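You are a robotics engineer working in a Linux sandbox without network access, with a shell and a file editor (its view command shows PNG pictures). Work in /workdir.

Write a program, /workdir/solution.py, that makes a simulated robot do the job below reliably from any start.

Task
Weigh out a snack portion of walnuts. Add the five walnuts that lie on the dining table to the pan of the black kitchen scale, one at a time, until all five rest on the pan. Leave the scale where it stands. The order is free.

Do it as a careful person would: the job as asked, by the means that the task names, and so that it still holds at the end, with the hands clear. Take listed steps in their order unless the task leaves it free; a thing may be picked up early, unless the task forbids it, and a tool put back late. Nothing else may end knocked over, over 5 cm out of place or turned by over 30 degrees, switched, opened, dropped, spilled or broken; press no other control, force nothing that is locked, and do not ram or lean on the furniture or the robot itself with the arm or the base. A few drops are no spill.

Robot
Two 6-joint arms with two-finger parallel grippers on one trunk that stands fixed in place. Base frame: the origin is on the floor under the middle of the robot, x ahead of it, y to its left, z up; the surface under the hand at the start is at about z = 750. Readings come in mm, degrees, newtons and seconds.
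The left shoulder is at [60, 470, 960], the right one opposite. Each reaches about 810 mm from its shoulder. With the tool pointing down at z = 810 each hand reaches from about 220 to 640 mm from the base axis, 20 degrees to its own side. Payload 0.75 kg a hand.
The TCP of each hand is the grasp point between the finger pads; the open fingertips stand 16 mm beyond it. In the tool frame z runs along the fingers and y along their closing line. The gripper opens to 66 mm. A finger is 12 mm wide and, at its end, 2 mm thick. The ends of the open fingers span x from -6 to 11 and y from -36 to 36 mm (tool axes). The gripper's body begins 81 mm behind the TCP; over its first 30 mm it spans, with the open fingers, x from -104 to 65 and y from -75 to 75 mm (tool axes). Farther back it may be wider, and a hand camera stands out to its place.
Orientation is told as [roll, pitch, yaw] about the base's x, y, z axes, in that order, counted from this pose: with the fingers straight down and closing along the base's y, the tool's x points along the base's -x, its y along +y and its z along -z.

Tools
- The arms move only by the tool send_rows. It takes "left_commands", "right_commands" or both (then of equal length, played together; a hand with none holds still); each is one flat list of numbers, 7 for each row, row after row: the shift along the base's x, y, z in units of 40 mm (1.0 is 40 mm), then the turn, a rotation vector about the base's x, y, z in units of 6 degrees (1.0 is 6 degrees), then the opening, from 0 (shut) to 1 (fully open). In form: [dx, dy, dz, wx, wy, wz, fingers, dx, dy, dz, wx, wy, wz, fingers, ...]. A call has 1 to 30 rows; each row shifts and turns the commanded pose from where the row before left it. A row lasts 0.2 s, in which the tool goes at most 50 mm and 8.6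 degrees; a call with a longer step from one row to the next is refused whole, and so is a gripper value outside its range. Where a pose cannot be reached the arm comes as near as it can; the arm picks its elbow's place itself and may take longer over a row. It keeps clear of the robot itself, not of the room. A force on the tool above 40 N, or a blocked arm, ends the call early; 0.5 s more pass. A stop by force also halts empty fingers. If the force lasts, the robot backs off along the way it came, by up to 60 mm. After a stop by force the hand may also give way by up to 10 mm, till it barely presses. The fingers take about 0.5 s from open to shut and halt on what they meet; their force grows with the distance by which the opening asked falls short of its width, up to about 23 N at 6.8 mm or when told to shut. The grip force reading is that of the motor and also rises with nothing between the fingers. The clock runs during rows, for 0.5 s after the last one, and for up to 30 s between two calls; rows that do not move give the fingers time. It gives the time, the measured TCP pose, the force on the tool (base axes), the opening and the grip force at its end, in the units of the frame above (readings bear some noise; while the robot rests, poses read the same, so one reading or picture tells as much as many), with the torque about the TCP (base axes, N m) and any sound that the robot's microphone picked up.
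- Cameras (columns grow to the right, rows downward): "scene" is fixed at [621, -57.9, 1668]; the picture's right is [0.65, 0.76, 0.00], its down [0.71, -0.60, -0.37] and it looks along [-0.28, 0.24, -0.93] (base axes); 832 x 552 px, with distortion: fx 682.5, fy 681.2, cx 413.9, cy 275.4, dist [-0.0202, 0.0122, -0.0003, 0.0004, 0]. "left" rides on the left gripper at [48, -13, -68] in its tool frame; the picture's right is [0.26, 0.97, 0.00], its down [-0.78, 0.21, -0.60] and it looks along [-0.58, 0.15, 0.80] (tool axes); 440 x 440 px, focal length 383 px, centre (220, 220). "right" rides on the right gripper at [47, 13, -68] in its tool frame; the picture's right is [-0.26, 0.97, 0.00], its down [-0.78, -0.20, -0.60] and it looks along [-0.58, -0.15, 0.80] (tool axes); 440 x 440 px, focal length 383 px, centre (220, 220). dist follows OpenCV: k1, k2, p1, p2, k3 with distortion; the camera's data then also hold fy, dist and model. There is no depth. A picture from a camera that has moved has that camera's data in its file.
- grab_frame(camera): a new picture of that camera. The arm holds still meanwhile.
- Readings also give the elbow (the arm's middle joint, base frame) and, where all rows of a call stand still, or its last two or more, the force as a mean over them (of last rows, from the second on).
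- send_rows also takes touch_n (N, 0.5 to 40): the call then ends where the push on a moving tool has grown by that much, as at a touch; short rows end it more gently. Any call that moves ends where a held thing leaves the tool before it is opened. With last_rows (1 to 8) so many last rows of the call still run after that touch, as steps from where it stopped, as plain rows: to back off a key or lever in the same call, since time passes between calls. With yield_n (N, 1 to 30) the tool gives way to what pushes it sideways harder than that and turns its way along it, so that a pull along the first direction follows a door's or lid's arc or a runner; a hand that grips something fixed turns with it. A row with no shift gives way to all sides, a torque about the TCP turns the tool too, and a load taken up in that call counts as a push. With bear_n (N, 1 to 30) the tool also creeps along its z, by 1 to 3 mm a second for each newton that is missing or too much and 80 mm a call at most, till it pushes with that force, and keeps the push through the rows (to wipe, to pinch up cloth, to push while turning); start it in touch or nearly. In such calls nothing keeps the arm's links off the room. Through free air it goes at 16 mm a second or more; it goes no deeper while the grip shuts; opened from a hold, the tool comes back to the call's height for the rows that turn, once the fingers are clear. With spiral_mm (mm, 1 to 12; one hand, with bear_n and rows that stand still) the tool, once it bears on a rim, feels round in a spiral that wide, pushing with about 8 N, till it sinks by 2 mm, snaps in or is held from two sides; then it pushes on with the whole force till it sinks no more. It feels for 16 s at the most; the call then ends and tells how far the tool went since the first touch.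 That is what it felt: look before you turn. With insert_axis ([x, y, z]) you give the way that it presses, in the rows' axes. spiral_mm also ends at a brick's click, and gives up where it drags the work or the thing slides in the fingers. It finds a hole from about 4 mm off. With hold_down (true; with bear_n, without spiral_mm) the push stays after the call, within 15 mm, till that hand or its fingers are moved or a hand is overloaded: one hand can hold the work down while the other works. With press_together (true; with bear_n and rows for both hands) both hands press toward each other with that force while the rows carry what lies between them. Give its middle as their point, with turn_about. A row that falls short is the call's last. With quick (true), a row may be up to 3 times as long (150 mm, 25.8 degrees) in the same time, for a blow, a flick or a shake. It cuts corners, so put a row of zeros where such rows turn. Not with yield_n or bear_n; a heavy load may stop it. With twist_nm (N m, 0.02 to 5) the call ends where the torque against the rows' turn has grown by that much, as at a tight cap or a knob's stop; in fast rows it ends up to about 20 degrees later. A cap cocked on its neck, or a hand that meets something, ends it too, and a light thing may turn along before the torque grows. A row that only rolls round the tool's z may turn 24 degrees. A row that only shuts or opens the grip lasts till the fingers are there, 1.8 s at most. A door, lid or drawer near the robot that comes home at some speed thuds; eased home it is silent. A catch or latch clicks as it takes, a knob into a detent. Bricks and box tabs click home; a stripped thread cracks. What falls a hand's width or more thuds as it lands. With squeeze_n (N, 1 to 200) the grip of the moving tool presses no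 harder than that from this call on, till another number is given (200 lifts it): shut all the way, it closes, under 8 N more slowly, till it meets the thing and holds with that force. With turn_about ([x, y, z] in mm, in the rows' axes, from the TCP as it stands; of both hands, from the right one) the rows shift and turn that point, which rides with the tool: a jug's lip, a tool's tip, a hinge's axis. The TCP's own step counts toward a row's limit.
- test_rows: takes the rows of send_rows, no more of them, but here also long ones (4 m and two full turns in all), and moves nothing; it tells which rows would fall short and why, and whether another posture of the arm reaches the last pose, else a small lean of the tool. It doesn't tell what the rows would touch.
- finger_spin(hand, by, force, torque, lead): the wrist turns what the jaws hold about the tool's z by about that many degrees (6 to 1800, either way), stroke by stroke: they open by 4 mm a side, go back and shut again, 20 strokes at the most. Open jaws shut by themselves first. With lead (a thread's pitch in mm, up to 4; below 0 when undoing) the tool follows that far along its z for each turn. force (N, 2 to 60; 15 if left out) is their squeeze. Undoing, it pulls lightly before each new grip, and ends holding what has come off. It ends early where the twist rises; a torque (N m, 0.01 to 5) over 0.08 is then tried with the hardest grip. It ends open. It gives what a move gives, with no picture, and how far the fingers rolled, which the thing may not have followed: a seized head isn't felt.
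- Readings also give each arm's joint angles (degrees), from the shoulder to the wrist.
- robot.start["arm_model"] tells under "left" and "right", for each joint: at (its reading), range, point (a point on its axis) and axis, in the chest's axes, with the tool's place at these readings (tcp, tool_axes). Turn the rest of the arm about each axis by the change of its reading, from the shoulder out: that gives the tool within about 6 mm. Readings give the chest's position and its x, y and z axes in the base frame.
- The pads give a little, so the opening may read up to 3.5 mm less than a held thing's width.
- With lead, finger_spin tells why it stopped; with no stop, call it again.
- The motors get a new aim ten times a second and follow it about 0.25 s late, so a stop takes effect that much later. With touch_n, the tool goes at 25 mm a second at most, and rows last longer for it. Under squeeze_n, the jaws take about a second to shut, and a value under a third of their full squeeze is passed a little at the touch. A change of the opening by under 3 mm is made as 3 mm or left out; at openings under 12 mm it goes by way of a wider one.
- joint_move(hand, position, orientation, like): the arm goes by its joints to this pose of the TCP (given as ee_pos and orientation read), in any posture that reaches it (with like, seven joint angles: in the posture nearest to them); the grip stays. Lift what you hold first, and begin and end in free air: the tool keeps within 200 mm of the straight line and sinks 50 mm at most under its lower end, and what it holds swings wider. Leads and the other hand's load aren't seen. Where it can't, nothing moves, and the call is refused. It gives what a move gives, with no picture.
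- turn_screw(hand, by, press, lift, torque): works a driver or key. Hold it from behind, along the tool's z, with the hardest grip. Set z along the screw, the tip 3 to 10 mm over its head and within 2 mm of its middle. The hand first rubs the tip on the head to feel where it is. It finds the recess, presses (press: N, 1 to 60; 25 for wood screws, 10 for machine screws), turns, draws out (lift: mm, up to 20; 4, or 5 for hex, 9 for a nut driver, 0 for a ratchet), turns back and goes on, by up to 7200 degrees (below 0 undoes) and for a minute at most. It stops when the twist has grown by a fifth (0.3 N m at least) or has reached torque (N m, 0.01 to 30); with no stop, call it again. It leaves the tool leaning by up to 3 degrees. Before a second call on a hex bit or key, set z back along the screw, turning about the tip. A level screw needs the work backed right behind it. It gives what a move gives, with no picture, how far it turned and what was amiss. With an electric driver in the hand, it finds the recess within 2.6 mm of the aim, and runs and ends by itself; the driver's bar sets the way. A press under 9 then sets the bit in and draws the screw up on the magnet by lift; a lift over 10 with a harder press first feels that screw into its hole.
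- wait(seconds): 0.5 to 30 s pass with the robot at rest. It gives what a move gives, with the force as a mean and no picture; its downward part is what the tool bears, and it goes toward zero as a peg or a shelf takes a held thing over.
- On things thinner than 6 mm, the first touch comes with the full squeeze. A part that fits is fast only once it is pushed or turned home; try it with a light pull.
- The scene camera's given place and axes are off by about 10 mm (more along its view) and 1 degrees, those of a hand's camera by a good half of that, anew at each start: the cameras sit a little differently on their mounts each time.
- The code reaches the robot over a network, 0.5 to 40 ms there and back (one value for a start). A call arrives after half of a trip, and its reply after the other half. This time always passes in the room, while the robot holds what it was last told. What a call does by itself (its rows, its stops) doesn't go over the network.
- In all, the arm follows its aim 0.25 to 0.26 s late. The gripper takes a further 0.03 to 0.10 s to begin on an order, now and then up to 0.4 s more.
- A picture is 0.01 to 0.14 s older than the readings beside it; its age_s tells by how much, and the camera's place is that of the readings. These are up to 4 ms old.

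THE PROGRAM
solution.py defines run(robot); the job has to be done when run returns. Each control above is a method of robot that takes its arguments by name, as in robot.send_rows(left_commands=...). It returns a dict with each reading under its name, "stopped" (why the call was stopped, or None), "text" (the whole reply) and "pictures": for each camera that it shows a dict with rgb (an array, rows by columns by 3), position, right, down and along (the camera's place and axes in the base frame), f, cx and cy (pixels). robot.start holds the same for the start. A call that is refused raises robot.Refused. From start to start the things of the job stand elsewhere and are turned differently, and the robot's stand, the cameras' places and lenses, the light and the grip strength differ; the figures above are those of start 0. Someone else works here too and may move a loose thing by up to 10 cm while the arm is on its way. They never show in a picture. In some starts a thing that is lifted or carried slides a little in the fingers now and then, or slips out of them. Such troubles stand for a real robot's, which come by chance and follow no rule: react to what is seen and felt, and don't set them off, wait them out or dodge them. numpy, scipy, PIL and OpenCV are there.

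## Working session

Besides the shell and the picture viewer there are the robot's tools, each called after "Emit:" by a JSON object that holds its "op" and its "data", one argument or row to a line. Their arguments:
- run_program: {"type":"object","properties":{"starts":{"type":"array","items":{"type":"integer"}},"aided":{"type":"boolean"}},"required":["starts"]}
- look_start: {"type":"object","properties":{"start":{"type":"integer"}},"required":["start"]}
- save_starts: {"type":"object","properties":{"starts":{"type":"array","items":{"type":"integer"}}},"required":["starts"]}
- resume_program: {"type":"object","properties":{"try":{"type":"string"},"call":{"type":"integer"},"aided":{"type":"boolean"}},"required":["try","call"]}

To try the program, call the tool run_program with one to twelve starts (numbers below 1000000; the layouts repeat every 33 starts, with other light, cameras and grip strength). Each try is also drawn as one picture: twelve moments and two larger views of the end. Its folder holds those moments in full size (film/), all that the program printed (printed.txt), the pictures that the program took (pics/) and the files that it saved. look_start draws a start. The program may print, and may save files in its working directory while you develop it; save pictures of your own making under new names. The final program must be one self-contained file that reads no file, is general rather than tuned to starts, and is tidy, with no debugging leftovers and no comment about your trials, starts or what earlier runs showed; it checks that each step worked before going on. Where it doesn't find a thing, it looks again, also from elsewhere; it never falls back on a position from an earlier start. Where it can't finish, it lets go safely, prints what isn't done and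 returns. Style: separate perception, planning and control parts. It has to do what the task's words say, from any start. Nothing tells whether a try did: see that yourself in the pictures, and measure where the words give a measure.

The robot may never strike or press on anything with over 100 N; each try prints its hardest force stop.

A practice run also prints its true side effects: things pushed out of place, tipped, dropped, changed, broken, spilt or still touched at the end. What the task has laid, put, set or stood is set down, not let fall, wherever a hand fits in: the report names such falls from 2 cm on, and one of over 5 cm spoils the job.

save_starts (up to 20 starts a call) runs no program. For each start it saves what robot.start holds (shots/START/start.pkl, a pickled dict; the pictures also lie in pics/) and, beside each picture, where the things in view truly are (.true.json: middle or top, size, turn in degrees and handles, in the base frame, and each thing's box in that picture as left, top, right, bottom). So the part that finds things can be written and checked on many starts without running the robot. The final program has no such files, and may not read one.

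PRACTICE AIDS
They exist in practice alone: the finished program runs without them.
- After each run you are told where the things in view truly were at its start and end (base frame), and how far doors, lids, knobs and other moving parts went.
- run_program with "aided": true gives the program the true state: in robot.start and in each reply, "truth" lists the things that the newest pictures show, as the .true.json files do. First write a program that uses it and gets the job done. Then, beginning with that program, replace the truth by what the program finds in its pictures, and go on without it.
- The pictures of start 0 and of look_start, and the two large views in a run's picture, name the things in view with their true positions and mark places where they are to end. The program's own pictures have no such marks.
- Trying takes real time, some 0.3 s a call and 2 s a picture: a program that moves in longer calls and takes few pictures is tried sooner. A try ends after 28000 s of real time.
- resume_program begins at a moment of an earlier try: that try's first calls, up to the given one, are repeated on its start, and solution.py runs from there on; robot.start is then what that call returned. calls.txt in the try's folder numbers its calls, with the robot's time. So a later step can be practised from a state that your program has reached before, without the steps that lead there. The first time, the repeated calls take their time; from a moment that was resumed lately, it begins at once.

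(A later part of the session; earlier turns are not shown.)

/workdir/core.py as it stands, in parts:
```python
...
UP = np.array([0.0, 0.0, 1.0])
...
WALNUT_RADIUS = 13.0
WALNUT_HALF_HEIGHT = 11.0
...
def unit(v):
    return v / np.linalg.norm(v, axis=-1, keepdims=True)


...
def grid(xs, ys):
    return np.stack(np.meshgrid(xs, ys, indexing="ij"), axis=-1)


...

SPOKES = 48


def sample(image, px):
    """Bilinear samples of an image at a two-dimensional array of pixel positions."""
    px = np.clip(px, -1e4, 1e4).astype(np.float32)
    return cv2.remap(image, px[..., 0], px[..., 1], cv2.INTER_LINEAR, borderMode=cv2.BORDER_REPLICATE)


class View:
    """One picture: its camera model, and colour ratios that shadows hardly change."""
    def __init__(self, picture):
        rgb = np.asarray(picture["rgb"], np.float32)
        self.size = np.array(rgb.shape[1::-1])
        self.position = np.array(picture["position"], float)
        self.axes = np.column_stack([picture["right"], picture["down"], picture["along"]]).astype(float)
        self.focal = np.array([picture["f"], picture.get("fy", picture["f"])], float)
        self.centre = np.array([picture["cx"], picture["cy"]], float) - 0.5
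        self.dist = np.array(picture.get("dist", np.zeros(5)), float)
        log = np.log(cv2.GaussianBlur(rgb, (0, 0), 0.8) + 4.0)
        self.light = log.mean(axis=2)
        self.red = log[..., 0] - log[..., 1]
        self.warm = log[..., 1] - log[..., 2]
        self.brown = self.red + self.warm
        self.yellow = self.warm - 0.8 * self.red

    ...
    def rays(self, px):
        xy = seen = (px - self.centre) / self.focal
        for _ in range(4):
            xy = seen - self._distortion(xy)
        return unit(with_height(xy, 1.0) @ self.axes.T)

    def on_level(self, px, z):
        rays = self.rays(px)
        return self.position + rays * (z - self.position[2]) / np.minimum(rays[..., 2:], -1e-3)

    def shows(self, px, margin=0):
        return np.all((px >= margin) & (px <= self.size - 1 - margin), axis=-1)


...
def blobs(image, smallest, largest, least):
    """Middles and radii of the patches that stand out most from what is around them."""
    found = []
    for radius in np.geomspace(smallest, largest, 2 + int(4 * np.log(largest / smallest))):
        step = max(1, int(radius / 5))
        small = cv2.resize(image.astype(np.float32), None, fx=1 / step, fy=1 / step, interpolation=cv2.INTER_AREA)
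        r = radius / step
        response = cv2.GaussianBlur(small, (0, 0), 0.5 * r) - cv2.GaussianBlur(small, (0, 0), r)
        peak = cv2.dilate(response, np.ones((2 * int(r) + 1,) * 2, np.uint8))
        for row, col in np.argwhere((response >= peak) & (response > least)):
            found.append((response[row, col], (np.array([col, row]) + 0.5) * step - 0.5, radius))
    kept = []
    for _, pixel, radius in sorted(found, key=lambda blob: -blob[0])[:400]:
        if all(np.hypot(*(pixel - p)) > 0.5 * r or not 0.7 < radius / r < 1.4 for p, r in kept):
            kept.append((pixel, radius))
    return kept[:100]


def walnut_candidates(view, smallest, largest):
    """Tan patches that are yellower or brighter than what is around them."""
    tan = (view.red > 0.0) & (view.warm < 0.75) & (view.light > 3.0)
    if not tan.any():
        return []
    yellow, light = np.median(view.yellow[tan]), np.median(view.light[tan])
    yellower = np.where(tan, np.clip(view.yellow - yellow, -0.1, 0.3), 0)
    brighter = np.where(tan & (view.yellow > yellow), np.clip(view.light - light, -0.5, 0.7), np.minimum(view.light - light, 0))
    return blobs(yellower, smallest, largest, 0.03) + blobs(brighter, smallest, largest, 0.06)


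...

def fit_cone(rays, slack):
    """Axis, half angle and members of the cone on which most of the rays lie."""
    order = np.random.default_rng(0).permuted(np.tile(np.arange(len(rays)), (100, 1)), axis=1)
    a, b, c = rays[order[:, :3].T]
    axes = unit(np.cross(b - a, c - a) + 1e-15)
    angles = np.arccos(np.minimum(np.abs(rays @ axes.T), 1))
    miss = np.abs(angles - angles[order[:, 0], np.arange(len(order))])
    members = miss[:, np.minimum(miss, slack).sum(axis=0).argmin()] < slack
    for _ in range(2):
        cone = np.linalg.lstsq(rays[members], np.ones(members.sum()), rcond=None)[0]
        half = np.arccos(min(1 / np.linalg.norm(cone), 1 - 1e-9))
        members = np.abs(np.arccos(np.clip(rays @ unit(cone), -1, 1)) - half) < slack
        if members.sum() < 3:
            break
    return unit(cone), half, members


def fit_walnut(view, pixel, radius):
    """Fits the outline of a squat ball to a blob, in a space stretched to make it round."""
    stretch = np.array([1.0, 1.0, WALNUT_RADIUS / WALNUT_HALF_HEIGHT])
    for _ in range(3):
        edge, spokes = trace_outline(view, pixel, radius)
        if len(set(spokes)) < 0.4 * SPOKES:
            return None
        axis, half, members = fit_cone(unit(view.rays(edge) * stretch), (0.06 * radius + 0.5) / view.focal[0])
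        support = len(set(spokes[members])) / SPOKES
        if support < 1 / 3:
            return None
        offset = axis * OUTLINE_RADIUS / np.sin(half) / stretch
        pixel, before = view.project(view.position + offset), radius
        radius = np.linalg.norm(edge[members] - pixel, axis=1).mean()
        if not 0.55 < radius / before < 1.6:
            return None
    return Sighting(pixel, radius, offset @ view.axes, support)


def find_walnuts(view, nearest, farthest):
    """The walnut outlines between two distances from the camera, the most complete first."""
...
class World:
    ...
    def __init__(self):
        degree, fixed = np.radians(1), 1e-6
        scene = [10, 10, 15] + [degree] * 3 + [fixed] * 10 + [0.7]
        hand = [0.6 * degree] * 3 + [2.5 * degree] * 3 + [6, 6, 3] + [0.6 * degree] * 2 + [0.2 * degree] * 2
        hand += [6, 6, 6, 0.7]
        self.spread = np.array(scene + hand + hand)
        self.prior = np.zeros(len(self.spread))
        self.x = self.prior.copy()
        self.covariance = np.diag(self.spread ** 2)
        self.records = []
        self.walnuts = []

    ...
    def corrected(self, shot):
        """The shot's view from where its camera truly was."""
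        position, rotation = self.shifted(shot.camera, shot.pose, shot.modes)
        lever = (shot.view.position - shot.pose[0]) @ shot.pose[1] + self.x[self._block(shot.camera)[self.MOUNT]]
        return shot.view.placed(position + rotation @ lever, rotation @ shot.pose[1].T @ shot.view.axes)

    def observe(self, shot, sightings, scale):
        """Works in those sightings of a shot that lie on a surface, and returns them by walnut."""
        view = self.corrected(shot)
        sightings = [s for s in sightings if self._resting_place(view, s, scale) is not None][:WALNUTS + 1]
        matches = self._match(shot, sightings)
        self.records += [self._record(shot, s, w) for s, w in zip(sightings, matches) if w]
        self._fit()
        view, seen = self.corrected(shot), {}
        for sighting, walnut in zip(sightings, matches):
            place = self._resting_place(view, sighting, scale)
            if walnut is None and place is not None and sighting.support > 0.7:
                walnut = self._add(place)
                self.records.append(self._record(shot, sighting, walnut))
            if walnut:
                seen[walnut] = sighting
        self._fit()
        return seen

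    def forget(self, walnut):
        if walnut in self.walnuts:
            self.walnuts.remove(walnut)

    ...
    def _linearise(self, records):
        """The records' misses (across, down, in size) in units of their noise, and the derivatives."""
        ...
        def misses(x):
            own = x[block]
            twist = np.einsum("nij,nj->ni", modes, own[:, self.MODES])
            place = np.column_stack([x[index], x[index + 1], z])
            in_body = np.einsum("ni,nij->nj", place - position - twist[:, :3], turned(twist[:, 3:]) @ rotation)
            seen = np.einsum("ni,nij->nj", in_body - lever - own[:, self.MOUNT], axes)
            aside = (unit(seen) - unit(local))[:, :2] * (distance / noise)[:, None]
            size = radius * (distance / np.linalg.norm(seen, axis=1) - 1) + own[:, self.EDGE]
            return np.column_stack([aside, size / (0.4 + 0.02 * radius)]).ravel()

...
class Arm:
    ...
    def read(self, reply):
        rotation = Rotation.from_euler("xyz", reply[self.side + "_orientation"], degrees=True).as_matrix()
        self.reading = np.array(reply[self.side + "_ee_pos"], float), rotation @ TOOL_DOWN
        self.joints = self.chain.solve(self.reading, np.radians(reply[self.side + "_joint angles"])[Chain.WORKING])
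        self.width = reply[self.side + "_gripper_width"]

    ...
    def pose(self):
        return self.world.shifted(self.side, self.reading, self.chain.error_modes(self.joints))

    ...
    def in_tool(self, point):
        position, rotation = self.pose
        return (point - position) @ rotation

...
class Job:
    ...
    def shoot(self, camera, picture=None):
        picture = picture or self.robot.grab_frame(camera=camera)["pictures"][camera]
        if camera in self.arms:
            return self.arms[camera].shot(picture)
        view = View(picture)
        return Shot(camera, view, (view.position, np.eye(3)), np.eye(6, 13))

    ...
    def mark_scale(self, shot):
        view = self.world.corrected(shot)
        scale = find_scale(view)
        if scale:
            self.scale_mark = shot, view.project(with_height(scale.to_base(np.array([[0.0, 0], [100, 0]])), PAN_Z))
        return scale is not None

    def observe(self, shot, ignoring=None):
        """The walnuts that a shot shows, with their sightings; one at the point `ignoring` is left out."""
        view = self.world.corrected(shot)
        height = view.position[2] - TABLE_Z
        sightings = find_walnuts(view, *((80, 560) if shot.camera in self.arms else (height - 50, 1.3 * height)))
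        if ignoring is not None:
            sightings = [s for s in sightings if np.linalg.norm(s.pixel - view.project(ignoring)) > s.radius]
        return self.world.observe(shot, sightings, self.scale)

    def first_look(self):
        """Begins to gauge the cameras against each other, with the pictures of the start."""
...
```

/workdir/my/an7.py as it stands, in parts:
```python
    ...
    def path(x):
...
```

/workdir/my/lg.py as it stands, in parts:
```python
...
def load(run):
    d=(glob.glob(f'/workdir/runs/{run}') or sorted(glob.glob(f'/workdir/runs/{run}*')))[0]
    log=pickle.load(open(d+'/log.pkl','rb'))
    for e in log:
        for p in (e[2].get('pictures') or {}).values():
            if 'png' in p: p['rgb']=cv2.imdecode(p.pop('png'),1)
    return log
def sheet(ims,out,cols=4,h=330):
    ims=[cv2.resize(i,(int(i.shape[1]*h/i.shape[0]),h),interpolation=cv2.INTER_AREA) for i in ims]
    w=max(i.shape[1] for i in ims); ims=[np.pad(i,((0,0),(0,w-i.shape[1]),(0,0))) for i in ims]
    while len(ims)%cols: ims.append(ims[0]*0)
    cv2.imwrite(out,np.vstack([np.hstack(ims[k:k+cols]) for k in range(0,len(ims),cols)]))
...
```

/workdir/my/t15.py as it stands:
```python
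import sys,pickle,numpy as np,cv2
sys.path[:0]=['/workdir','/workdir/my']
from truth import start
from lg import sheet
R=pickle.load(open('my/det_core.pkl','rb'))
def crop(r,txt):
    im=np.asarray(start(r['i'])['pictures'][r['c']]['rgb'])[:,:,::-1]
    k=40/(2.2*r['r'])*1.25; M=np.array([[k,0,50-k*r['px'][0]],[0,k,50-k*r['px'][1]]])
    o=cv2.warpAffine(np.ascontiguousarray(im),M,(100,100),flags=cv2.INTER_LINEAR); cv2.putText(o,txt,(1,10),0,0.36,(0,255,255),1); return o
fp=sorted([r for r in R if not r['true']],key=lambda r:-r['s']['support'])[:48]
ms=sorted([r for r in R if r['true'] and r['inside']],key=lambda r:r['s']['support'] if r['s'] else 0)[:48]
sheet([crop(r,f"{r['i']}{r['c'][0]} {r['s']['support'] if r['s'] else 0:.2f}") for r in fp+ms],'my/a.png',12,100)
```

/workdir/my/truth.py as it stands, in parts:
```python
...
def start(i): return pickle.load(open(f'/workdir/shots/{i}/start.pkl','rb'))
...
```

View /workdir/my/a.png

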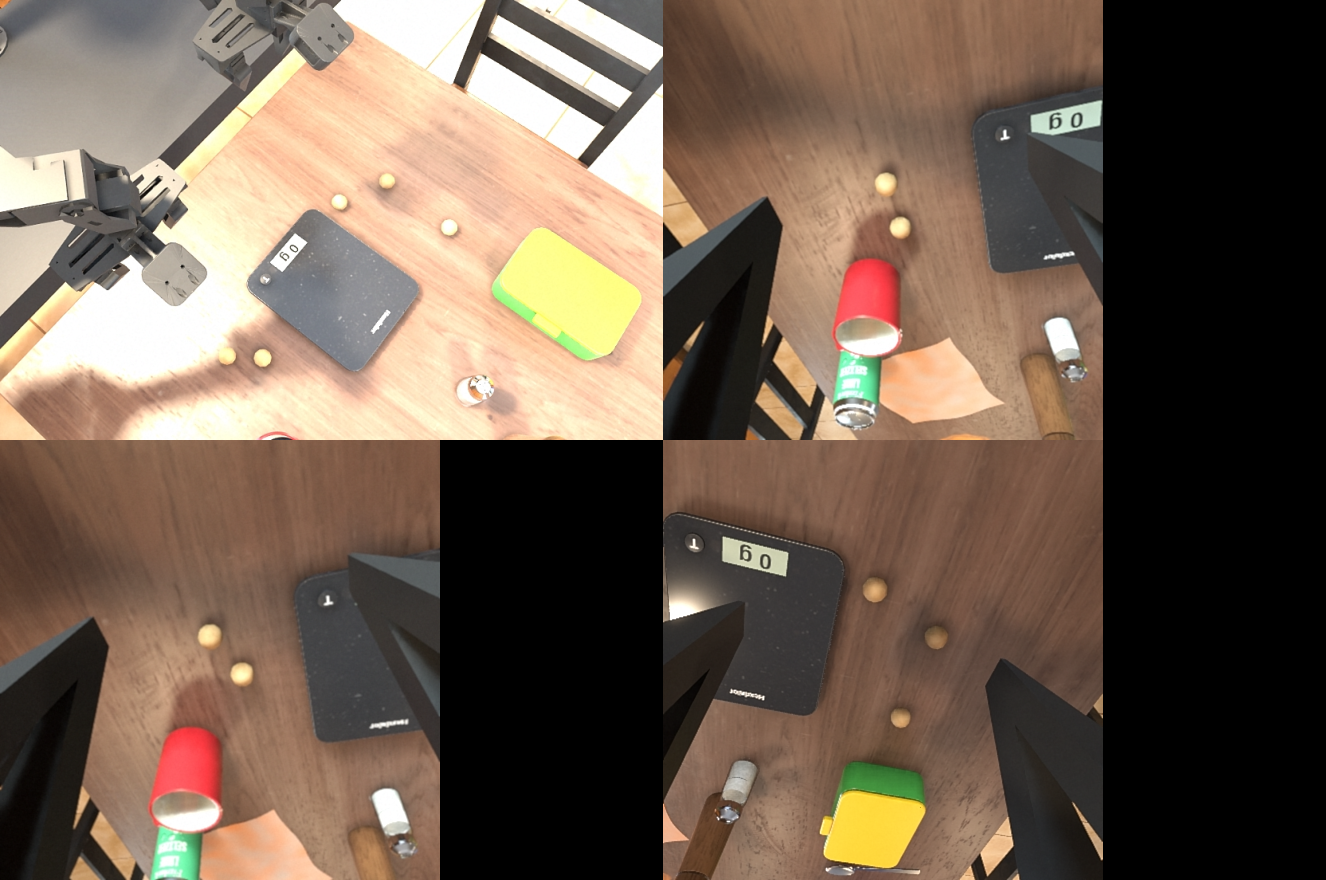

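```bash
cd /workdir && python3 - <<'E'
s=open('core.py').read()
def rep(a,b):
    global s
    assert s.count(a)==1,(s.count(a),a)
    s=s.replace(a,b)
a=s.index('def walnut_candidates'); b=s.index('def fit_cone')
s=s[:a]+'''def could_be_walnut(red, warm, light):
    """Whether a colour is some shade of tan, or so bright that it can't be told."""
    return (red > -0.06) & (red < 0.5) & (warm < 0.7) & ((warm > 0.14) | (light > OVEREXPOSED)) & (light > 3.0)


def walnut_candidates(view, smallest, largest):
    """Tan patches that are yellower or brighter than what is around them."""
    tan = could_be_walnut(view.red, view.warm, view.light)
    if not tan.any():
        return []
    yellow, light = (channel - np.median(channel[tan]) for channel in (view.yellow, view.light))
    yellower = np.where(tan, np.clip(yellow, -0.1, 0.3), np.clip(yellow, -0.1, 0))
    brighter = np.where(tan, np.clip(light, -0.5, 0.7), np.clip(light, -0.5, 0))
    return blobs(yellower, smallest, largest, 0.03) + blobs(brighter, smallest, largest, 0.03)


def steps_along(profiles, span):
    """At each place of each profile: the mean of the next `span` samples less that of the last."""
    total = np.cumsum(profiles, axis=1)
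    return np.pad(total[:, 2 * span:] - 2 * total[:, span:-span] + total[:, :-2 * span], ((0, 0), (span, span))) / span


def trace_outline(view, pixel, radius):
    """On spokes from a tan blob's middle: where its colour ends, and where a brightness edge crosses squarely.

    Returns those points and the numbers of their spokes; none for a blob of another colour.
    """
    angle = np.linspace(0, 2 * np.pi, SPOKES, endpoint=False)
    way = np.stack([np.cos(angle), np.sin(angle)], axis=-1)
    step, core = 0.025 * radius, 22
    px = pixel + way[:, None] * (step * np.arange(72))[:, None]
    channels = [sample(channel, px) for channel in (view.yellow, view.red, view.warm, view.light)]
    own_yellow, own_red, own_warm, own_light = (np.median(channel[:, :core]) for channel in channels)
    if not could_be_walnut(own_red, own_warm, own_light):
        return np.empty((0, 2)), np.empty(0, int)
    yellow, red, _, light = channels
    change = np.maximum(np.abs(yellow - own_yellow), np.abs(red - own_red) - 0.1)
    change = steps_along(cv2.GaussianBlur(np.minimum(change, 0.25), (0, 0), sigmaX=1.5, sigmaY=0.3), 8)
    change[:, :core] = 0
    jump = np.abs(steps_along(light, int(np.clip(2.5 / step, 2, 8))))
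    edge = pixel + way * ((np.stack([change, jump]).argmax(axis=2) + 0.5) * step)[..., None]
    square = np.abs(np.sum(unit(sample(view.slope, edge[1:])[0] + 1e-9) * way, axis=1)) > 0.92
    clear = np.stack([change.max(axis=1) > 0.045, (jump.max(axis=1) > 0.08) & square]) & view.shows(edge, 2)
    return edge[clear], np.nonzero(clear)[1]


'''+s[b:]
rep('''SPOKES = 48
''','''SPOKES = 48
OVEREXPOSED = np.log(235.0)
''')
rep('''        self.red = log[..., 0] - log[..., 1]
''','''        self.slope = np.stack(np.gradient(cv2.GaussianBlur(self.light, (0, 0), 0.8))[::-1], axis=-1)
        self.red = log[..., 0] - log[..., 1]
''')
open('core.py','w').write(s)
E
export OMP_NUM_THREADS=1; time python3 my/t14.py core; python3 my/t15.py
```

```text
('scene',) 700 missed 5 <.7 10 <.8 11 <.9 16 err [-0.43 -0.55 -0.07] [0.36 0.43 0.34] FP 174 [35, 0, 0] dt 0.29
('left', 'right') 544 missed 4 <.7 6 <.8 11 <.9 25 err [-0.51 -0.22 -0.27] [0.53 0.7  0.44] FP 63 [6, 0, 0] dt 0.23
real	0m55.973s
user	1m46.853s
sys	0m0.594s
```

View /workdir/my/a.png

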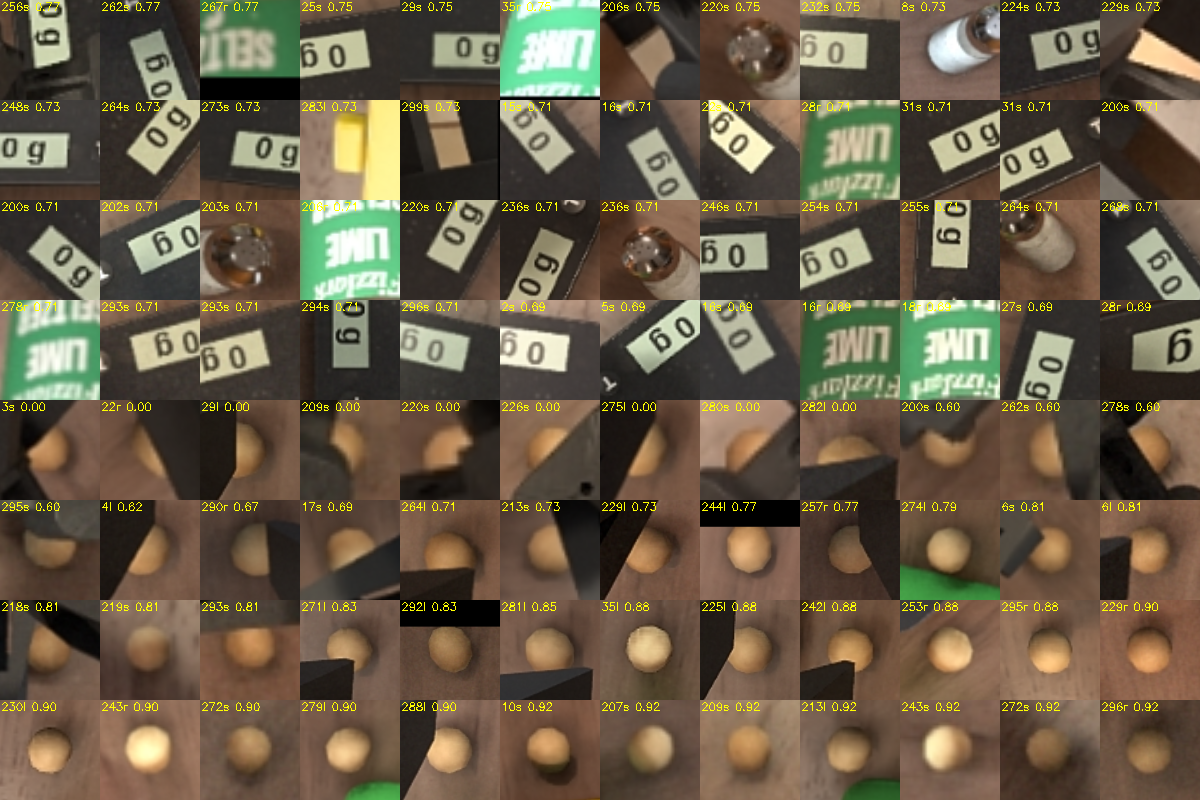

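```bash
cd /workdir && python3 - <<'E'
import sys,pickle,numpy as np,cv2
sys.path[:0]=['/workdir','/workdir/my']
from truth import start
from core import *
R=pickle.load(open('my/det_core.pkl','rb')); V={}; out=[]
disc=grid(*[np.linspace(-0.6,0.6,9)]*2); disc=disc[np.linalg.norm(disc,axis=-1)<0.62][None]
last=None
for r in R:
    if not r['s']: continue
    if last!=(r['i'],r['c']): v=View(start(r['i'])['pictures'][r['c']]); last=(r['i'],r['c'])
    s=r['s']; g=sample(v.slope,s['pixel']+s['radius']*disc)[0]*s['radius']
    out.append((r['true'],s['support'],np.linalg.norm(g,axis=1).mean(),np.linalg.norm(g-g.mean(0),axis=1).mean()))
a=np.array(out); np.set_printoptions(precision=2,suppress=True)
for t in (1,0): print(t,np.percentile(a[a[:,0]==t][:,2:],[0,5,25,50,75,95,99,100],axis=0).T)
for th in (0.5,0.6,0.7,0.8): print(th,'TP lost',((a[:,0]==1)&(a[:,3]>th)).sum(),np.sort(a[(a[:,0]==1)&(a[:,3]>th),1]),'FP left',((a[:,0]==0)&(a[:,3]<=th)).sum(),np.sort(a[(a[:,0]==0)&(a[:,3]<=th),1])[-8:])
E
```

```text
1 [[0.08 0.31 0.4  0.45 0.51 0.64 0.82 1.63]
 [0.07 0.24 0.33 0.39 0.44 0.53 0.67 2.03]]
0 [[0.08 0.15 0.37 0.67 0.86 1.37 1.89 2.82]
 [0.06 0.13 0.37 0.69 0.92 1.43 1.95 2.83]]
0.5 TP lost 104 [0.6  0.6  0.6  0.6  0.62 0.67 0.69 0.71 0.73 0.73 0.77 0.79 0.81 0.81
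 0.81 0.83 0.88 0.88 0.9  0.94 0.94 0.98 0.98 1.   1.   1.   1.   1.
 1.   1.   1.   1.   1.   1.   1.   1.   1.   1.   1.   1.   1.   1.
 1.   1.   1.   1.   1.   1.   1.   1.   1.   1.   1.   1.   1.   1.
 1.   1.   1.   1.   1.   1.   1.   1.   1.   1.   1.   1.   1.   1.
 1.   1.   1.   1.   1.   1.   1.   1.   1.   1.   1.   1.   1.   1.
 1.   1.   1.   1.   1.   1.   1.   1.   1.   1.   1.   1.   1.   1.
 1.   1.   1.   1.   1.   1.  ] FP left 83 [0.71 0.71 0.71 0.71 0.73 0.75 0.75 0.77]
0.6 TP lost 23 [0.6  0.6  0.6  0.6  0.62 0.67 0.69 0.71 0.73 0.73 0.77 0.81 0.81 0.83
 0.88 1.   1.   1.   1.   1.   1.   1.   1.  ] FP left 100 [0.71 0.73 0.73 0.73 0.75 0.75 0.75 0.77]
0.7 TP lost 11 [0.6  0.6  0.62 0.67 0.69 0.71 0.73 0.73 0.77 0.83 0.88] FP left 123 [0.73 0.73 0.73 0.75 0.75 0.75 0.75 0.77]
0.8 TP lost 10 [0.6  0.62 0.67 0.69 0.71 0.73 0.73 0.77 0.83 0.88] FP left 147 [0.73 0.75 0.75 0.75 0.75 0.75 0.77 0.77]
```

```bash
cd /workdir && sed -i 's/sighting.support > 0.7:/sighting.support > 0.8:/' core.py && cat > my/replay.py <<'E'
"""Replays the pictures of logged runs through a version's perception and estimation."""
import sys,os,glob,numpy as np,pickle,importlib
sys.path[:0]=['/workdir','/workdir/my']
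from lg import load
from truth import things
from multiprocessing import Pool
import cv2; cv2.setNumThreads(1)
M=importlib.import_module(sys.argv[1])
class R: pass
def f(run):
    log=load(run); rb=R(); rb.start=log[0][2]; j=M.Job(rb); j.first_look(); out=[]; last=None
    for i,(n,k,r,w) in enumerate(log[1:],1):
        if n=='send_rows':
            s='left' if 'left_commands' in k else 'right'; arm=j.arms[s]; arm.read(r)
            if k[s+'_commands'][-1]==0 and last is not None and last in j.world.walnuts: j.world.forget(last); last=None
        elif n=='grab_frame':
            c=k['camera']
            if 'check_scale' in w: continue
            shot=j.shoot(c,r['pictures'][c])
            if c=='scene':
                if j.scale_mark is None: j.mark_scale(shot)
                seen=j.observe(shot); j.world.walnuts=[x for x in j.world.walnuts if x in seen]
                out.append(dict(run=run,i=i,kind='scene',n=len(seen),sup=min([s.support for s in seen.values()],default=0)))
            elif 'follow' in w:
                seen=j.observe(shot); arm=j.arms[c]
                off={x:arm.in_tool(j.world.corrected(shot).on_level(s.pixel,x.z)) for x,s in seen.items()}
                last=min(off,key=lambda x:np.hypot(off[x][0]+max(off[x][2]-38,0)*0.35,off[x][1]),default=None)
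                out.append(dict(run=run,i=i,kind='follow',off=off.get(last),sup=seen[last].support if last else 0,n=len(j.world.walnuts)))
            else:
                arm=j.arms[c]
                j.observe(shot,ignoring=arm.pose[0]+arm.pose[1]@[2.8,0,8] if 'free_spot' in w else None)
                out.append(dict(run=run,i=i,kind='other',n=len(j.world.walnuts)))
    return out
runs=[os.path.basename(d) for pat in sys.argv[2:] for d in sorted(glob.glob('runs/'+pat))]
with Pool(2) as P: out=sum(P.map(f,runs,1),[])
pickle.dump(out,open(f'my/replay_{sys.argv[1]}.pkl','wb'))
fo=[o for o in out if o['kind']=='follow']
print('follow',len(fo),np.percentile([o['sup'] for o in fo],[0,1,5,25,50]).round(2),[(o['run'],o['i'],round(o['sup'],2)) for o in fo if o['sup']<0.72])
print('scene',[(o['run'],o['i'],o['n'],round(o['sup'],2)) for o in out if o['kind']=='scene' and (o['n']!=5 or o['sup']<0.8)])
print('extra',[(o['run'],o['i'],o['n']) for o in out if o['kind']!='scene' and o['n']>5])
E
export OMP_NUM_THREADS=1; time python3 my/replay.py core_v2 '00[789]*'
```

```text
follow 491 [0.   0.6  0.71 0.84 1.  ] [('007_start42', 6, np.float64(0.71)), ('007_start42', 8, np.float64(0.71)), ('007_start42', 10, np.float64(0.71)), ('007_start42', 12, np.float64(0.71)), ('007_start42', 46, np.float64(0.67)), ('007_start42', 72, np.float64(0.6)), ('007_start42', 126, np.float64(0.67)), ('007_start42', 132, np.float64(0.65)), ('007_start48', 34, np.float64(0.65)), ('007_start48', 36, np.float64(0.65)), ('007_start48', 38, np.float64(0.6)), ('007_start48', 40, np.float64(0.65)), ('007_start48', 68, np.float64(0.71)), ('007_start60', 37, np.float64(0.71)), ('007_start64', 126, np.float64(0.71)), ('007_start65', 128, np.float64(0.65)), ('007_start68', 14, np.float64(0.71)), ('007_start68',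 43, np.float64(0.71)), ('008_start100', 39, np.float64(0.69)), ('008_start105', 35, np.float64(0.69)), ('008_start105', 37, np.float64(0.69)), ('008_start105', 41, np.float64(0.69)), ('009_start109', 12, np.float64(0.62)), ('009_start109', 41, np.float64(0.71)), ('009_start109', 118, 0), ('009_start109', 124, np.float64(0.65)), ('009_start109', 126, 0), ('009_start109', 132, 0), ('009_start109', 138, 0), ('009_start113', 38, np.float64(0.65)), ('009_start113', 124, np.float64(0.71)), ('009_start115', 97, np.float64(0.62)), ('009_start116', 12, np.float64(0.69)), ('009_start117', 41, np.float64(0.71)), ('009_start118', 40, np.float64(0.69)), ('009_start118', 101, np.float64(0.69))]
scene [('007_start42', 3, 5, np.float64(0.73)), ('007_start42', 33, 5, np.float64(0.75)), ('007_start42', 63, 5, np.float64(0.77)), ('007_start42', 94, 5, np.float64(0.77)), ('007_start42', 123, 5, np.float64(0.75)), ('007_start60', 119, 5, np.float64(0.62)), ('009_start109', 62, 5, np.float64(0.71)), ('009_start109', 115, 5, np.float64(0.75)), ('009_start109', 121, 5, np.float64(0.77)), ('009_start109', 135, 5, np.float64(0.79)), ('009_start109', 141, 5, np.float64(0.73)), ('009_start112', 60, 5, np.float64(0.79)), ('009_start112', 89, 5, np.float64(0.69)), ('009_start112', 117, 5, np.float64(0.79)), ('009_start112', 145, 5, np.float64(0.71)), ('009_start113', 115, 5, np.float64(0.77)), ('009_start116', 3, 6, np.float64(0.65)), ('009_start118', 61, 5, np.float64(0.79))]
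extra [('007_start42', 126, 6), ('007_start42', 128, 6), ('007_start42', 130, 6), ('007_start42', 132, 6), ('007_start42', 149, 6), ('008_start100', 27, 6), ('009_start116', 6, 6), ('009_start116', 8, 6), ('009_start116', 10, 6), ('009_start116', 12, 6), ('009_start116', 30, 6), ('009_start119', 98, 6), ('009_start119', 116, 6)]
real	1m12.268s
user	2m18.289s
sys	0m3.617s
```

```bash
cd /workdir && export OMP_NUM_THREADS=1; time python3 my/replay.py core '00[789]*'; python3 - <<'E'
import pickle,numpy as np
np.set_printoptions(precision=2,suppress=True,linewidth=200)
a,b=(pickle.load(open(f'/workdir/my/replay_{m}.pkl','rb')) for m in ('core_v2','core'))
p=[(x,y) for x,y in zip(a,b) if x['kind']=='follow' and x['off'] is not None and y['off'] is not None]
for lo,hi in [(0,25),(25,60),(60,120),(120,300)]:
    d=np.array([y['off']-x['off'] for x,y in p if lo<x['off'][2]<hi]); print(lo,hi,len(d),d.mean(0),d.std(0),np.abs(d).max(0))
E
```

```text
follow 491 [0.69 0.71 0.79 0.94 1.  ] [('007_start48', 36, 0.71), ('007_start48', 38, 0.71), ('007_start48', 70, 0.71), ('007_start68', 14, 0.69), ('008_start105', 41, 0.71), ('009_start109', 12, 0.71)]
scene [('009_start112', 117, 5, 0.79), ('009_start112', 145, 5, 0.79)]
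extra [('008_start104', 57, 6), ('008_start105', 86, 6), ('008_start106', 57, 6), ('008_start107', 85, 6), ('009_start109', 35, 6), ('009_start109', 37, 6), ('009_start109', 39, 6), ('009_start109', 41, 6), ('009_start109', 59, 6), ('009_start113', 54, 6), ('009_start118', 124, 7), ('009_start118', 126, 7), ('009_start118', 128, 7), ('009_start118', 130, 7), ('009_start118', 140, 6), ('009_start118', 148, 6), ('009_start119', 98, 6), ('009_start119', 116, 6)]
0 25 121 [-0.1   0.07 -0.2 ] [0.73 0.4  1.14] [3.08 1.82 4.44]
25 60 121 [-0.07  0.01 -0.18] [0.49 0.24 1.06] [1.95 1.37 6.26]
60 120 121 [-0.17  0.05  0.03] [0.55 0.16 1.12] [2.51 0.75 6.22]
120 300 124 [-0.23  0.07  0.15] [0.68 0.19 0.98] [3.41 0.79 3.99]
real	2m37.005s
user	5m0.349s
sys	0m4.248s
```

```bash
cd /workdir && cat > my/t16.py <<'E'
import sys,pickle,numpy as np,cv2
sys.path[:0]=['/workdir','/workdir/my']
from lg import load,sheet
import core,core_v2
def draw(run,i):
    log=load(run); k=log[i][1]['camera']; p=log[i][2]['pictures'][k]
    im=cv2.resize(np.asarray(p['rgb'])[:,:,::-1],None,fx=2,fy=2,interpolation=cv2.INTER_CUBIC)
    for M,col in ((core_v2,(255,0,255)),(core,(0,255,0))):
        v=M.View(p)
        for s in M.find_walnuts(v,80,560):
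            if s.support<0.65 and M is core: continue
            e=M.trace_outline(v,s.pixel,s.radius); e=e[0] if M is core else e
            if M is core:
                for q in e: cv2.circle(im,tuple(np.round(2*q+0.5).astype(int).tolist()),2,col,-1)
            cv2.putText(im,f'{s.support:.2f} {np.linalg.norm(s.local):.0f}',(int(2*(s.pixel[0]+s.radius)),int(2*s.pixel[1])+(25 if M is core else 0)),0,0.8,col,2)
    cv2.putText(im,f'{run} {i}',(5,870),0,1,(0,255,255),2)
    return im
if __name__=='__main__':
    sheet([draw(a.split(':')[0],int(a.split(':')[1])) for a in sys.argv[1:]],'my/a.png',3,480)
E
python3 - <<'E'
import pickle,numpy as np
np.set_printoptions(precision=1,suppress=True,linewidth=200)
a,b=(pickle.load(open(f'/workdir/my/replay_{m}.pkl','rb')) for m in ('core_v2','core'))
p=[(x,y) for x,y in zip(a,b) if x['kind']=='follow' and x['off'] is not None and y['off'] is not None and x['off'][2]<25]
for x,y in sorted(p,key=lambda q:-abs(q[0]['off'][2]-q[1]['off'][2]))[:12]: print(x['run'],x['i'],x['off'],y['off'],round(x['sup'],2),round(y['sup'],2))
d=np.array([(y['off'][2]-x['off'][2],x['i']) for x,y in p]); print('first picks',d[d[:,1]<20,0].std(),'later',d[d[:,1]>20,0].std())
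E
python3 my/t16.py 008_start104:57 009_start109:35 009_start118:124 009_start119:98 007_start48:38 007_start68:14
```

```text
009_start113 12 [ 2.  -2.8 15.8] [ 3.7 -2.8 11.4] 0.83 0.83
007_start42 12 [ 1.8 -0.2 14. ] [3.4 0.1 9.9] 0.71 0.73
007_start68 43 [ 4.6 -3.1 15.1] [ 1.5 -1.3 19.2] 0.71 0.77
009_start112 12 [ 2.2  0.7 19.4] [ 2.3  0.8 16.2] 0.75 0.85
008_start104 40 [ 2.6  0.2 14.7] [ 0.2  1.8 17.7] 0.77 0.79
009_start109 12 [ 4.9 -0.5 13.5] [ 3.8 -0.  16.5] 0.62 0.71
009_start120 12 [ 2.  -1.  15.1] [-0.4 -0.6 18.1] 0.75 0.81
009_start113 38 [ 4.2 -0.7 12.4] [ 3.4  0.4 14.9] 0.65 0.73
009_start116 42 [ 3.1  0.1 16.4] [ 3.5 -0.3 14. ] 0.73 0.92
009_start116 12 [ 1.3  0.6 15.6] [ 0.6  0.3 13.5] 0.69 0.92
007_start64 40 [ 2.8 -0.5 15.2] [ 1.3  0.4 17.1] 0.75 0.83
009_start118 12 [ 1.5 -1.  16.3] [ 3.1 -0.9 14.4] 0.73 0.88
first picks 1.7218116616459174 later 0.9180624134490563
```

View /workdir/my/a.png

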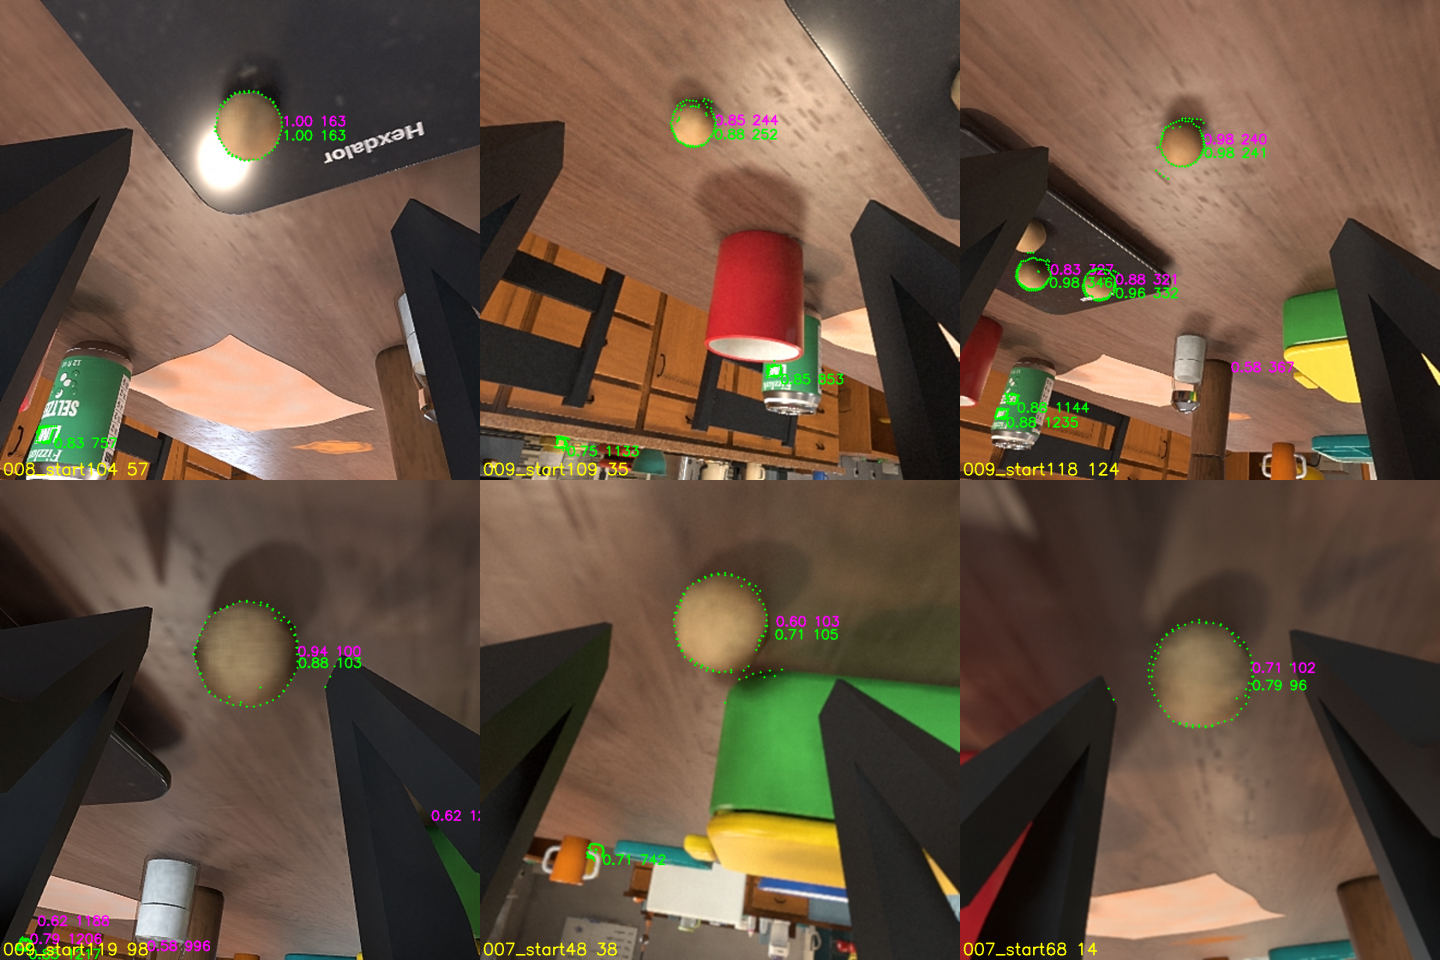

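```bash
cd /workdir && cat > my/t17.py <<'E'
import sys,os,glob,pickle,numpy as np,cv2
sys.path[:0]=['/workdir','/workdir/my']
from lg import load
from core import *
from multiprocessing import Pool
cv2.setNumThreads(1)
def f(run):
    out=[]; rb=type('R',(),{})(); log=load(run); rb.start=log[0][2]; j=Job(rb); j.first_look(); last=None
    for i,(n,k,r,w) in enumerate(log[1:],1):
        if n=='send_rows':
            s='left' if 'left_commands' in k else 'right'; j.arms[s].read(r)
        if n=='grab_frame' and 'follow' in w:
            shot=j.shoot(k['camera'],r['pictures'][k['camera']]); v=j.world.corrected(shot)
            S=[s for s in find_walnuts(v,80,300) if np.linalg.norm(s.local)<280 and s.support>0.68 and np.hypot(*(s.pixel-[220,140]))<100]
            if not S: continue
            s=S[0]; e,sp=trace_outline(v,s.pixel,s.radius); rays=v.rays(e); c=unit(v.rays(s.pixel)); d=np.linalg.norm(s.local)
            up=unit(UP-c*c[2]); side=np.cross(c,up)
            xy=np.c_[rays@side,rays@up]*d
            colour=np.arange(len(sp))<=(np.flatnonzero(np.diff(sp)<0)[:1].tolist() or [len(sp)])[0]
            out.append((run,i,np.degrees(np.arcsin(-c[2])),d,xy,colour))
    return out
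with Pool(2) as P: out=sum(P.map(f,[os.path.basename(d) for d in sorted(glob.glob('runs/00[789]*'))],1),[])
pickle.dump(out,open('my/outlines.pkl','wb'))
E
OMP_NUM_THREADS=1 python3 my/t17.py; python3 - <<'E'
import pickle,numpy as np
np.set_printoptions(precision=1,suppress=True,linewidth=220)
out=pickle.load(open('/workdir/my/outlines.pkl','rb'))
for lo,hi in [(0,25),(25,35),(35,45),(45,55),(55,90)]:
  for which in (True,False):
    rows=[]
    for run,i,el,d,xy,col in out:
        if not(lo<=el<hi and d<125): continue
        xy=xy[col==which]
        r=np.hypot(*xy.T); a=np.degrees(np.arctan2(np.abs(xy[:,0]),xy[:,1])); ok=np.abs(r-12.5)<3
        rows.append([np.median(r[ok&(a>=k)&(a<k+15)]) if (ok&(a>=k)&(a<k+15)).any() else np.nan for k in range(0,180,15)])
    if rows:
        rows=np.array(rows); side=np.nanmean(rows[:,5:7],axis=1,keepdims=True)
        print(lo,hi,len(rows),'colour' if which else 'light ',np.nanmedian(rows/side*13,axis=0),'side',np.nanmedian(side).round(2),np.nanstd(side).round(2), 'model top',np.hypot(11*np.cos(np.radians((lo+hi)/2)),13*np.sin(np.radians((lo+hi)/2))).round(1))
E
```

```text
0 25 5 colour [13.1 12.7 12.9 13.3 12.8 13.  13.  13.  12.8 13.2 13.  13. ] side 12.3 0.36 model top 11.1
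0 25 5 light  [14.7 13.  13.5 13.5 13.  12.9 13.1 13.  13.4 13.2 13.5 12.5] side 12.43 0.68 model top 11.1
25 35 18 colour [12.7 12.6 12.8 13.1 12.7 13.  13.  13.1 13.2 13.4 13.6 13.5] side 11.97 0.37 model top 11.5
25 35 18 light  [12.7 12.6 12.9 13.  12.8 13.  13.  13.2 13.3 13.3 13.1 13.1] side 12.04 0.51 model top 11.5
35 45 46 colour [12.7 12.9 13.1 13.1 12.8 12.9 13.1 13.2 13.3 13.6 13.6 13.7] side 11.99 0.3 model top 11.9
35 45 46 light  [12.6 12.8 13.  13.  12.6 12.8 13.2 13.3 13.3 13.5 13.3 13.2] side 11.97 0.36 model top 11.9
45 55 79 colour [13.1 13.2 13.1 13.  12.8 12.9 13.1 13.3 13.4 13.6 13.6 13.6] side 12.14 0.27 model top 12.2
45 55 79 light  [13.  13.  13.1 12.9 12.8 12.9 13.1 13.1 13.2 13.1 13.2 13.2] side 12.2 0.42 model top 12.2
55 90 84 colour [13.1 13.1 12.9 12.8 12.8 13.  13.  13.  13.3 13.5 13.6 13.6] side 12.35 0.19 model top 12.8
55 90 84 light  [13.2 13.1 13.  12.8 12.8 13.  13.  13.1 13.2 13.4 13.2 13.2] side 12.35 0.49 model top 12.8
```

```bash
cd /workdir && python3 - <<'E'
s=open('core.py').read()
def rep(a,b):
    global s
    assert s.count(a)==1,(s.count(a),a)
    s=s.replace(a,b)
rep('''    """Fits the outline of a squat ball to a blob, in a space stretched to make it round."""
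    stretch = np.array([1.0, 1.0, WALNUT_RADIUS / WALNUT_HALF_HEIGHT])
''','''    """Fits the outline of a ball to a blob; None if it has no such outline."""
''')
rep('''fit_cone(unit(view.rays(edge) * stretch), (0.06''','''fit_cone(view.rays(edge), (0.06''')
rep('''np.sin(half) / stretch''','''np.sin(half)''')
rep('''    kept = []
    for fit in sorted((f for f in fits if f and f.support >= 0.58), key=lambda f: -f.support):''',
'''    fits = [f for f in fits if f and f.support > 0.65 and nearest < np.linalg.norm(f.local) < farthest]
    kept = []
    for fit in sorted(fits, key=lambda f: -f.support):''')
rep('''*((80, 560) if shot.camera in self.arms else (height - 50, 1.3 * height)))''','''*((65, 600) if shot.camera in self.arms else (0.8 * height, 1.5 * height)))''')
open('core.py','w').write(s)
# dev copy with the outline's radius as a free parameter
s=s.replace("scene = [10, 10, 15] + [degree] * 3 + [fixed] * 10 + [0.7]","scene = [10, 10, 15] + [degree] * 3 + [0.1] + [fixed] * 9 + [0.7]")
s=s.replace("size = radius * (distance / np.linalg.norm(seen, axis=1) - 1)","size = radius * (distance * (1 + x[6]) / np.linalg.norm(seen, axis=1) - 1)")
open('my/core_free.py','w').write(s)
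r=open('my/replay.py').read()
r=r.replace("    return out\nruns","    w=j.world; out.append(dict(run=run,i=0,kind='x',n=0,x=w.x.copy(),sd=np.sqrt(np.diag(w.covariance)),miss=w._linearise(w.records)[0].reshape(-1,3),dist=np.array([np.linalg.norm(q[8]) for q in w.records])))\n    return out\nruns")
r+='''
X=[o for o in out if o['kind']=='x']; np.set_printoptions(precision=2,suppress=True,linewidth=200)
print('R',np.array([M.OUTLINE_RADIUS*(1+o['x'][6]) for o in X]),np.mean([M.OUTLINE_RADIUS*(1+o['x'][6]) for o in X]))
print('edge',np.array([o['x'][[16,33,50]] for o in X]).mean(0),np.array([o['x'][[16,33,50]] for o in X]).std(0))
m=np.vstack([o['miss'] for o in X]); d=np.concatenate([o['dist'] for o in X])
for lo,hi in [(0,90),(90,125),(125,190),(190,300),(300,700),(700,2000)]:
    k=(d>lo)&(d<hi); print(lo,hi,k.sum(),m[k].mean(0),m[k].std(0))
'''
open('my/replay.py','w').write(r)
E
sed -i 's/(80,560) if c!=.scene. else (h-50,1.3\*h)/(65,600) if c!="scene" else (0.8*h,1.5*h)/' my/t14.py
export OMP_NUM_THREADS=1; time python3 my/replay.py core_free '00[789]*'
```

```text
follow 491 [0.85 0.9  0.96 1.   1.  ] []
scene [('009_start109', 32, 4, 0.92), ('009_start112', 117, 5, 0.79), ('009_start112', 145, 5, 0.79)]
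extra [('008_start105', 86, 6), ('009_start113', 54, 6)]
R [12.72 12.67 12.77 12.6  12.71 12.72 12.62 12.61 12.69 12.66 12.71 12.76 12.81 12.57 12.68 12.67 12.74 12.68 12.58 12.66 12.66 12.7  12.74 12.67] 12.683196361954124
edge [0.15 0.19 0.  ] [0.12 0.14 0.15]
0 90 24 [ 0.08 -0.04  0.28] [0.21 0.2  0.34]
90 125 205 [ 0.03 -0.04  0.15] [0.21 0.25 0.28]
125 190 390 [-0.    0.03 -0.12] [0.21 0.26 0.37]
190 300 310 [-0.01  0.03  0.04] [0.23 0.21 0.43]
300 700 319 [ 0.01 -0.04 -0.01] [0.24 0.26 0.54]
700 2000 869 [-0.   -0.   -0.01] [0.16 0.15 0.49]
real	2m58.494s
user	5m46.213s
sys	0m4.913s
```

```bash
cd /workdir && export OMP_NUM_THREADS=1; python3 my/t14.py core; cat > my/t18.py <<'E'
import sys,numpy as np,cv2
sys.path[:0]=['/workdir','/workdir/my']
from lg import load,sheet
from core import *
ims=[]
for a in sys.argv[1:]:
    run,i=a.split(':'); log=load(run); i=int(i); k=log[i][1]['camera']; p=log[i][2]['pictures'][k]; v=View(p); h=v.position[2]-750
    im=np.asarray(p['rgb'])[:,:,::-1].copy()
    for s in find_walnuts(v,*((65,600) if k!='scene' else (0.8*h,1.5*h))):
        cv2.circle(im,tuple(np.round(s.pixel).astype(int).tolist()),int(s.radius+4),(0,255,0),1)
        cv2.putText(im,f'{s.support:.2f} {np.linalg.norm(s.local):.0f}',(int(s.pixel[0]+s.radius+4),int(s.pixel[1])),0,0.45,(0,255,255),1)
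    ims.append(im)
H=552; ims=[cv2.resize(i,None,fx=H/i.shape[0],fy=H/i.shape[0]) for i in ims]
cv2.imwrite('my/a.png',np.hstack(ims))
E
python3 my/t18.py 009_start109:32 008_start105:86 009_start113:54
```

```text
('scene',) 700 missed 10 <.7 11 <.8 13 <.9 17 err [-0.43 -0.52 -0.09] [0.37 0.43 0.34] FP 46 [19, 0, 0] dt 0.45
('left', 'right') 544 missed 5 <.7 5 <.8 10 <.9 21 err [-0.49 -0.39 -0.21] [0.42 0.58 0.35] FP 7 [1, 0, 0] dt 0.29
```

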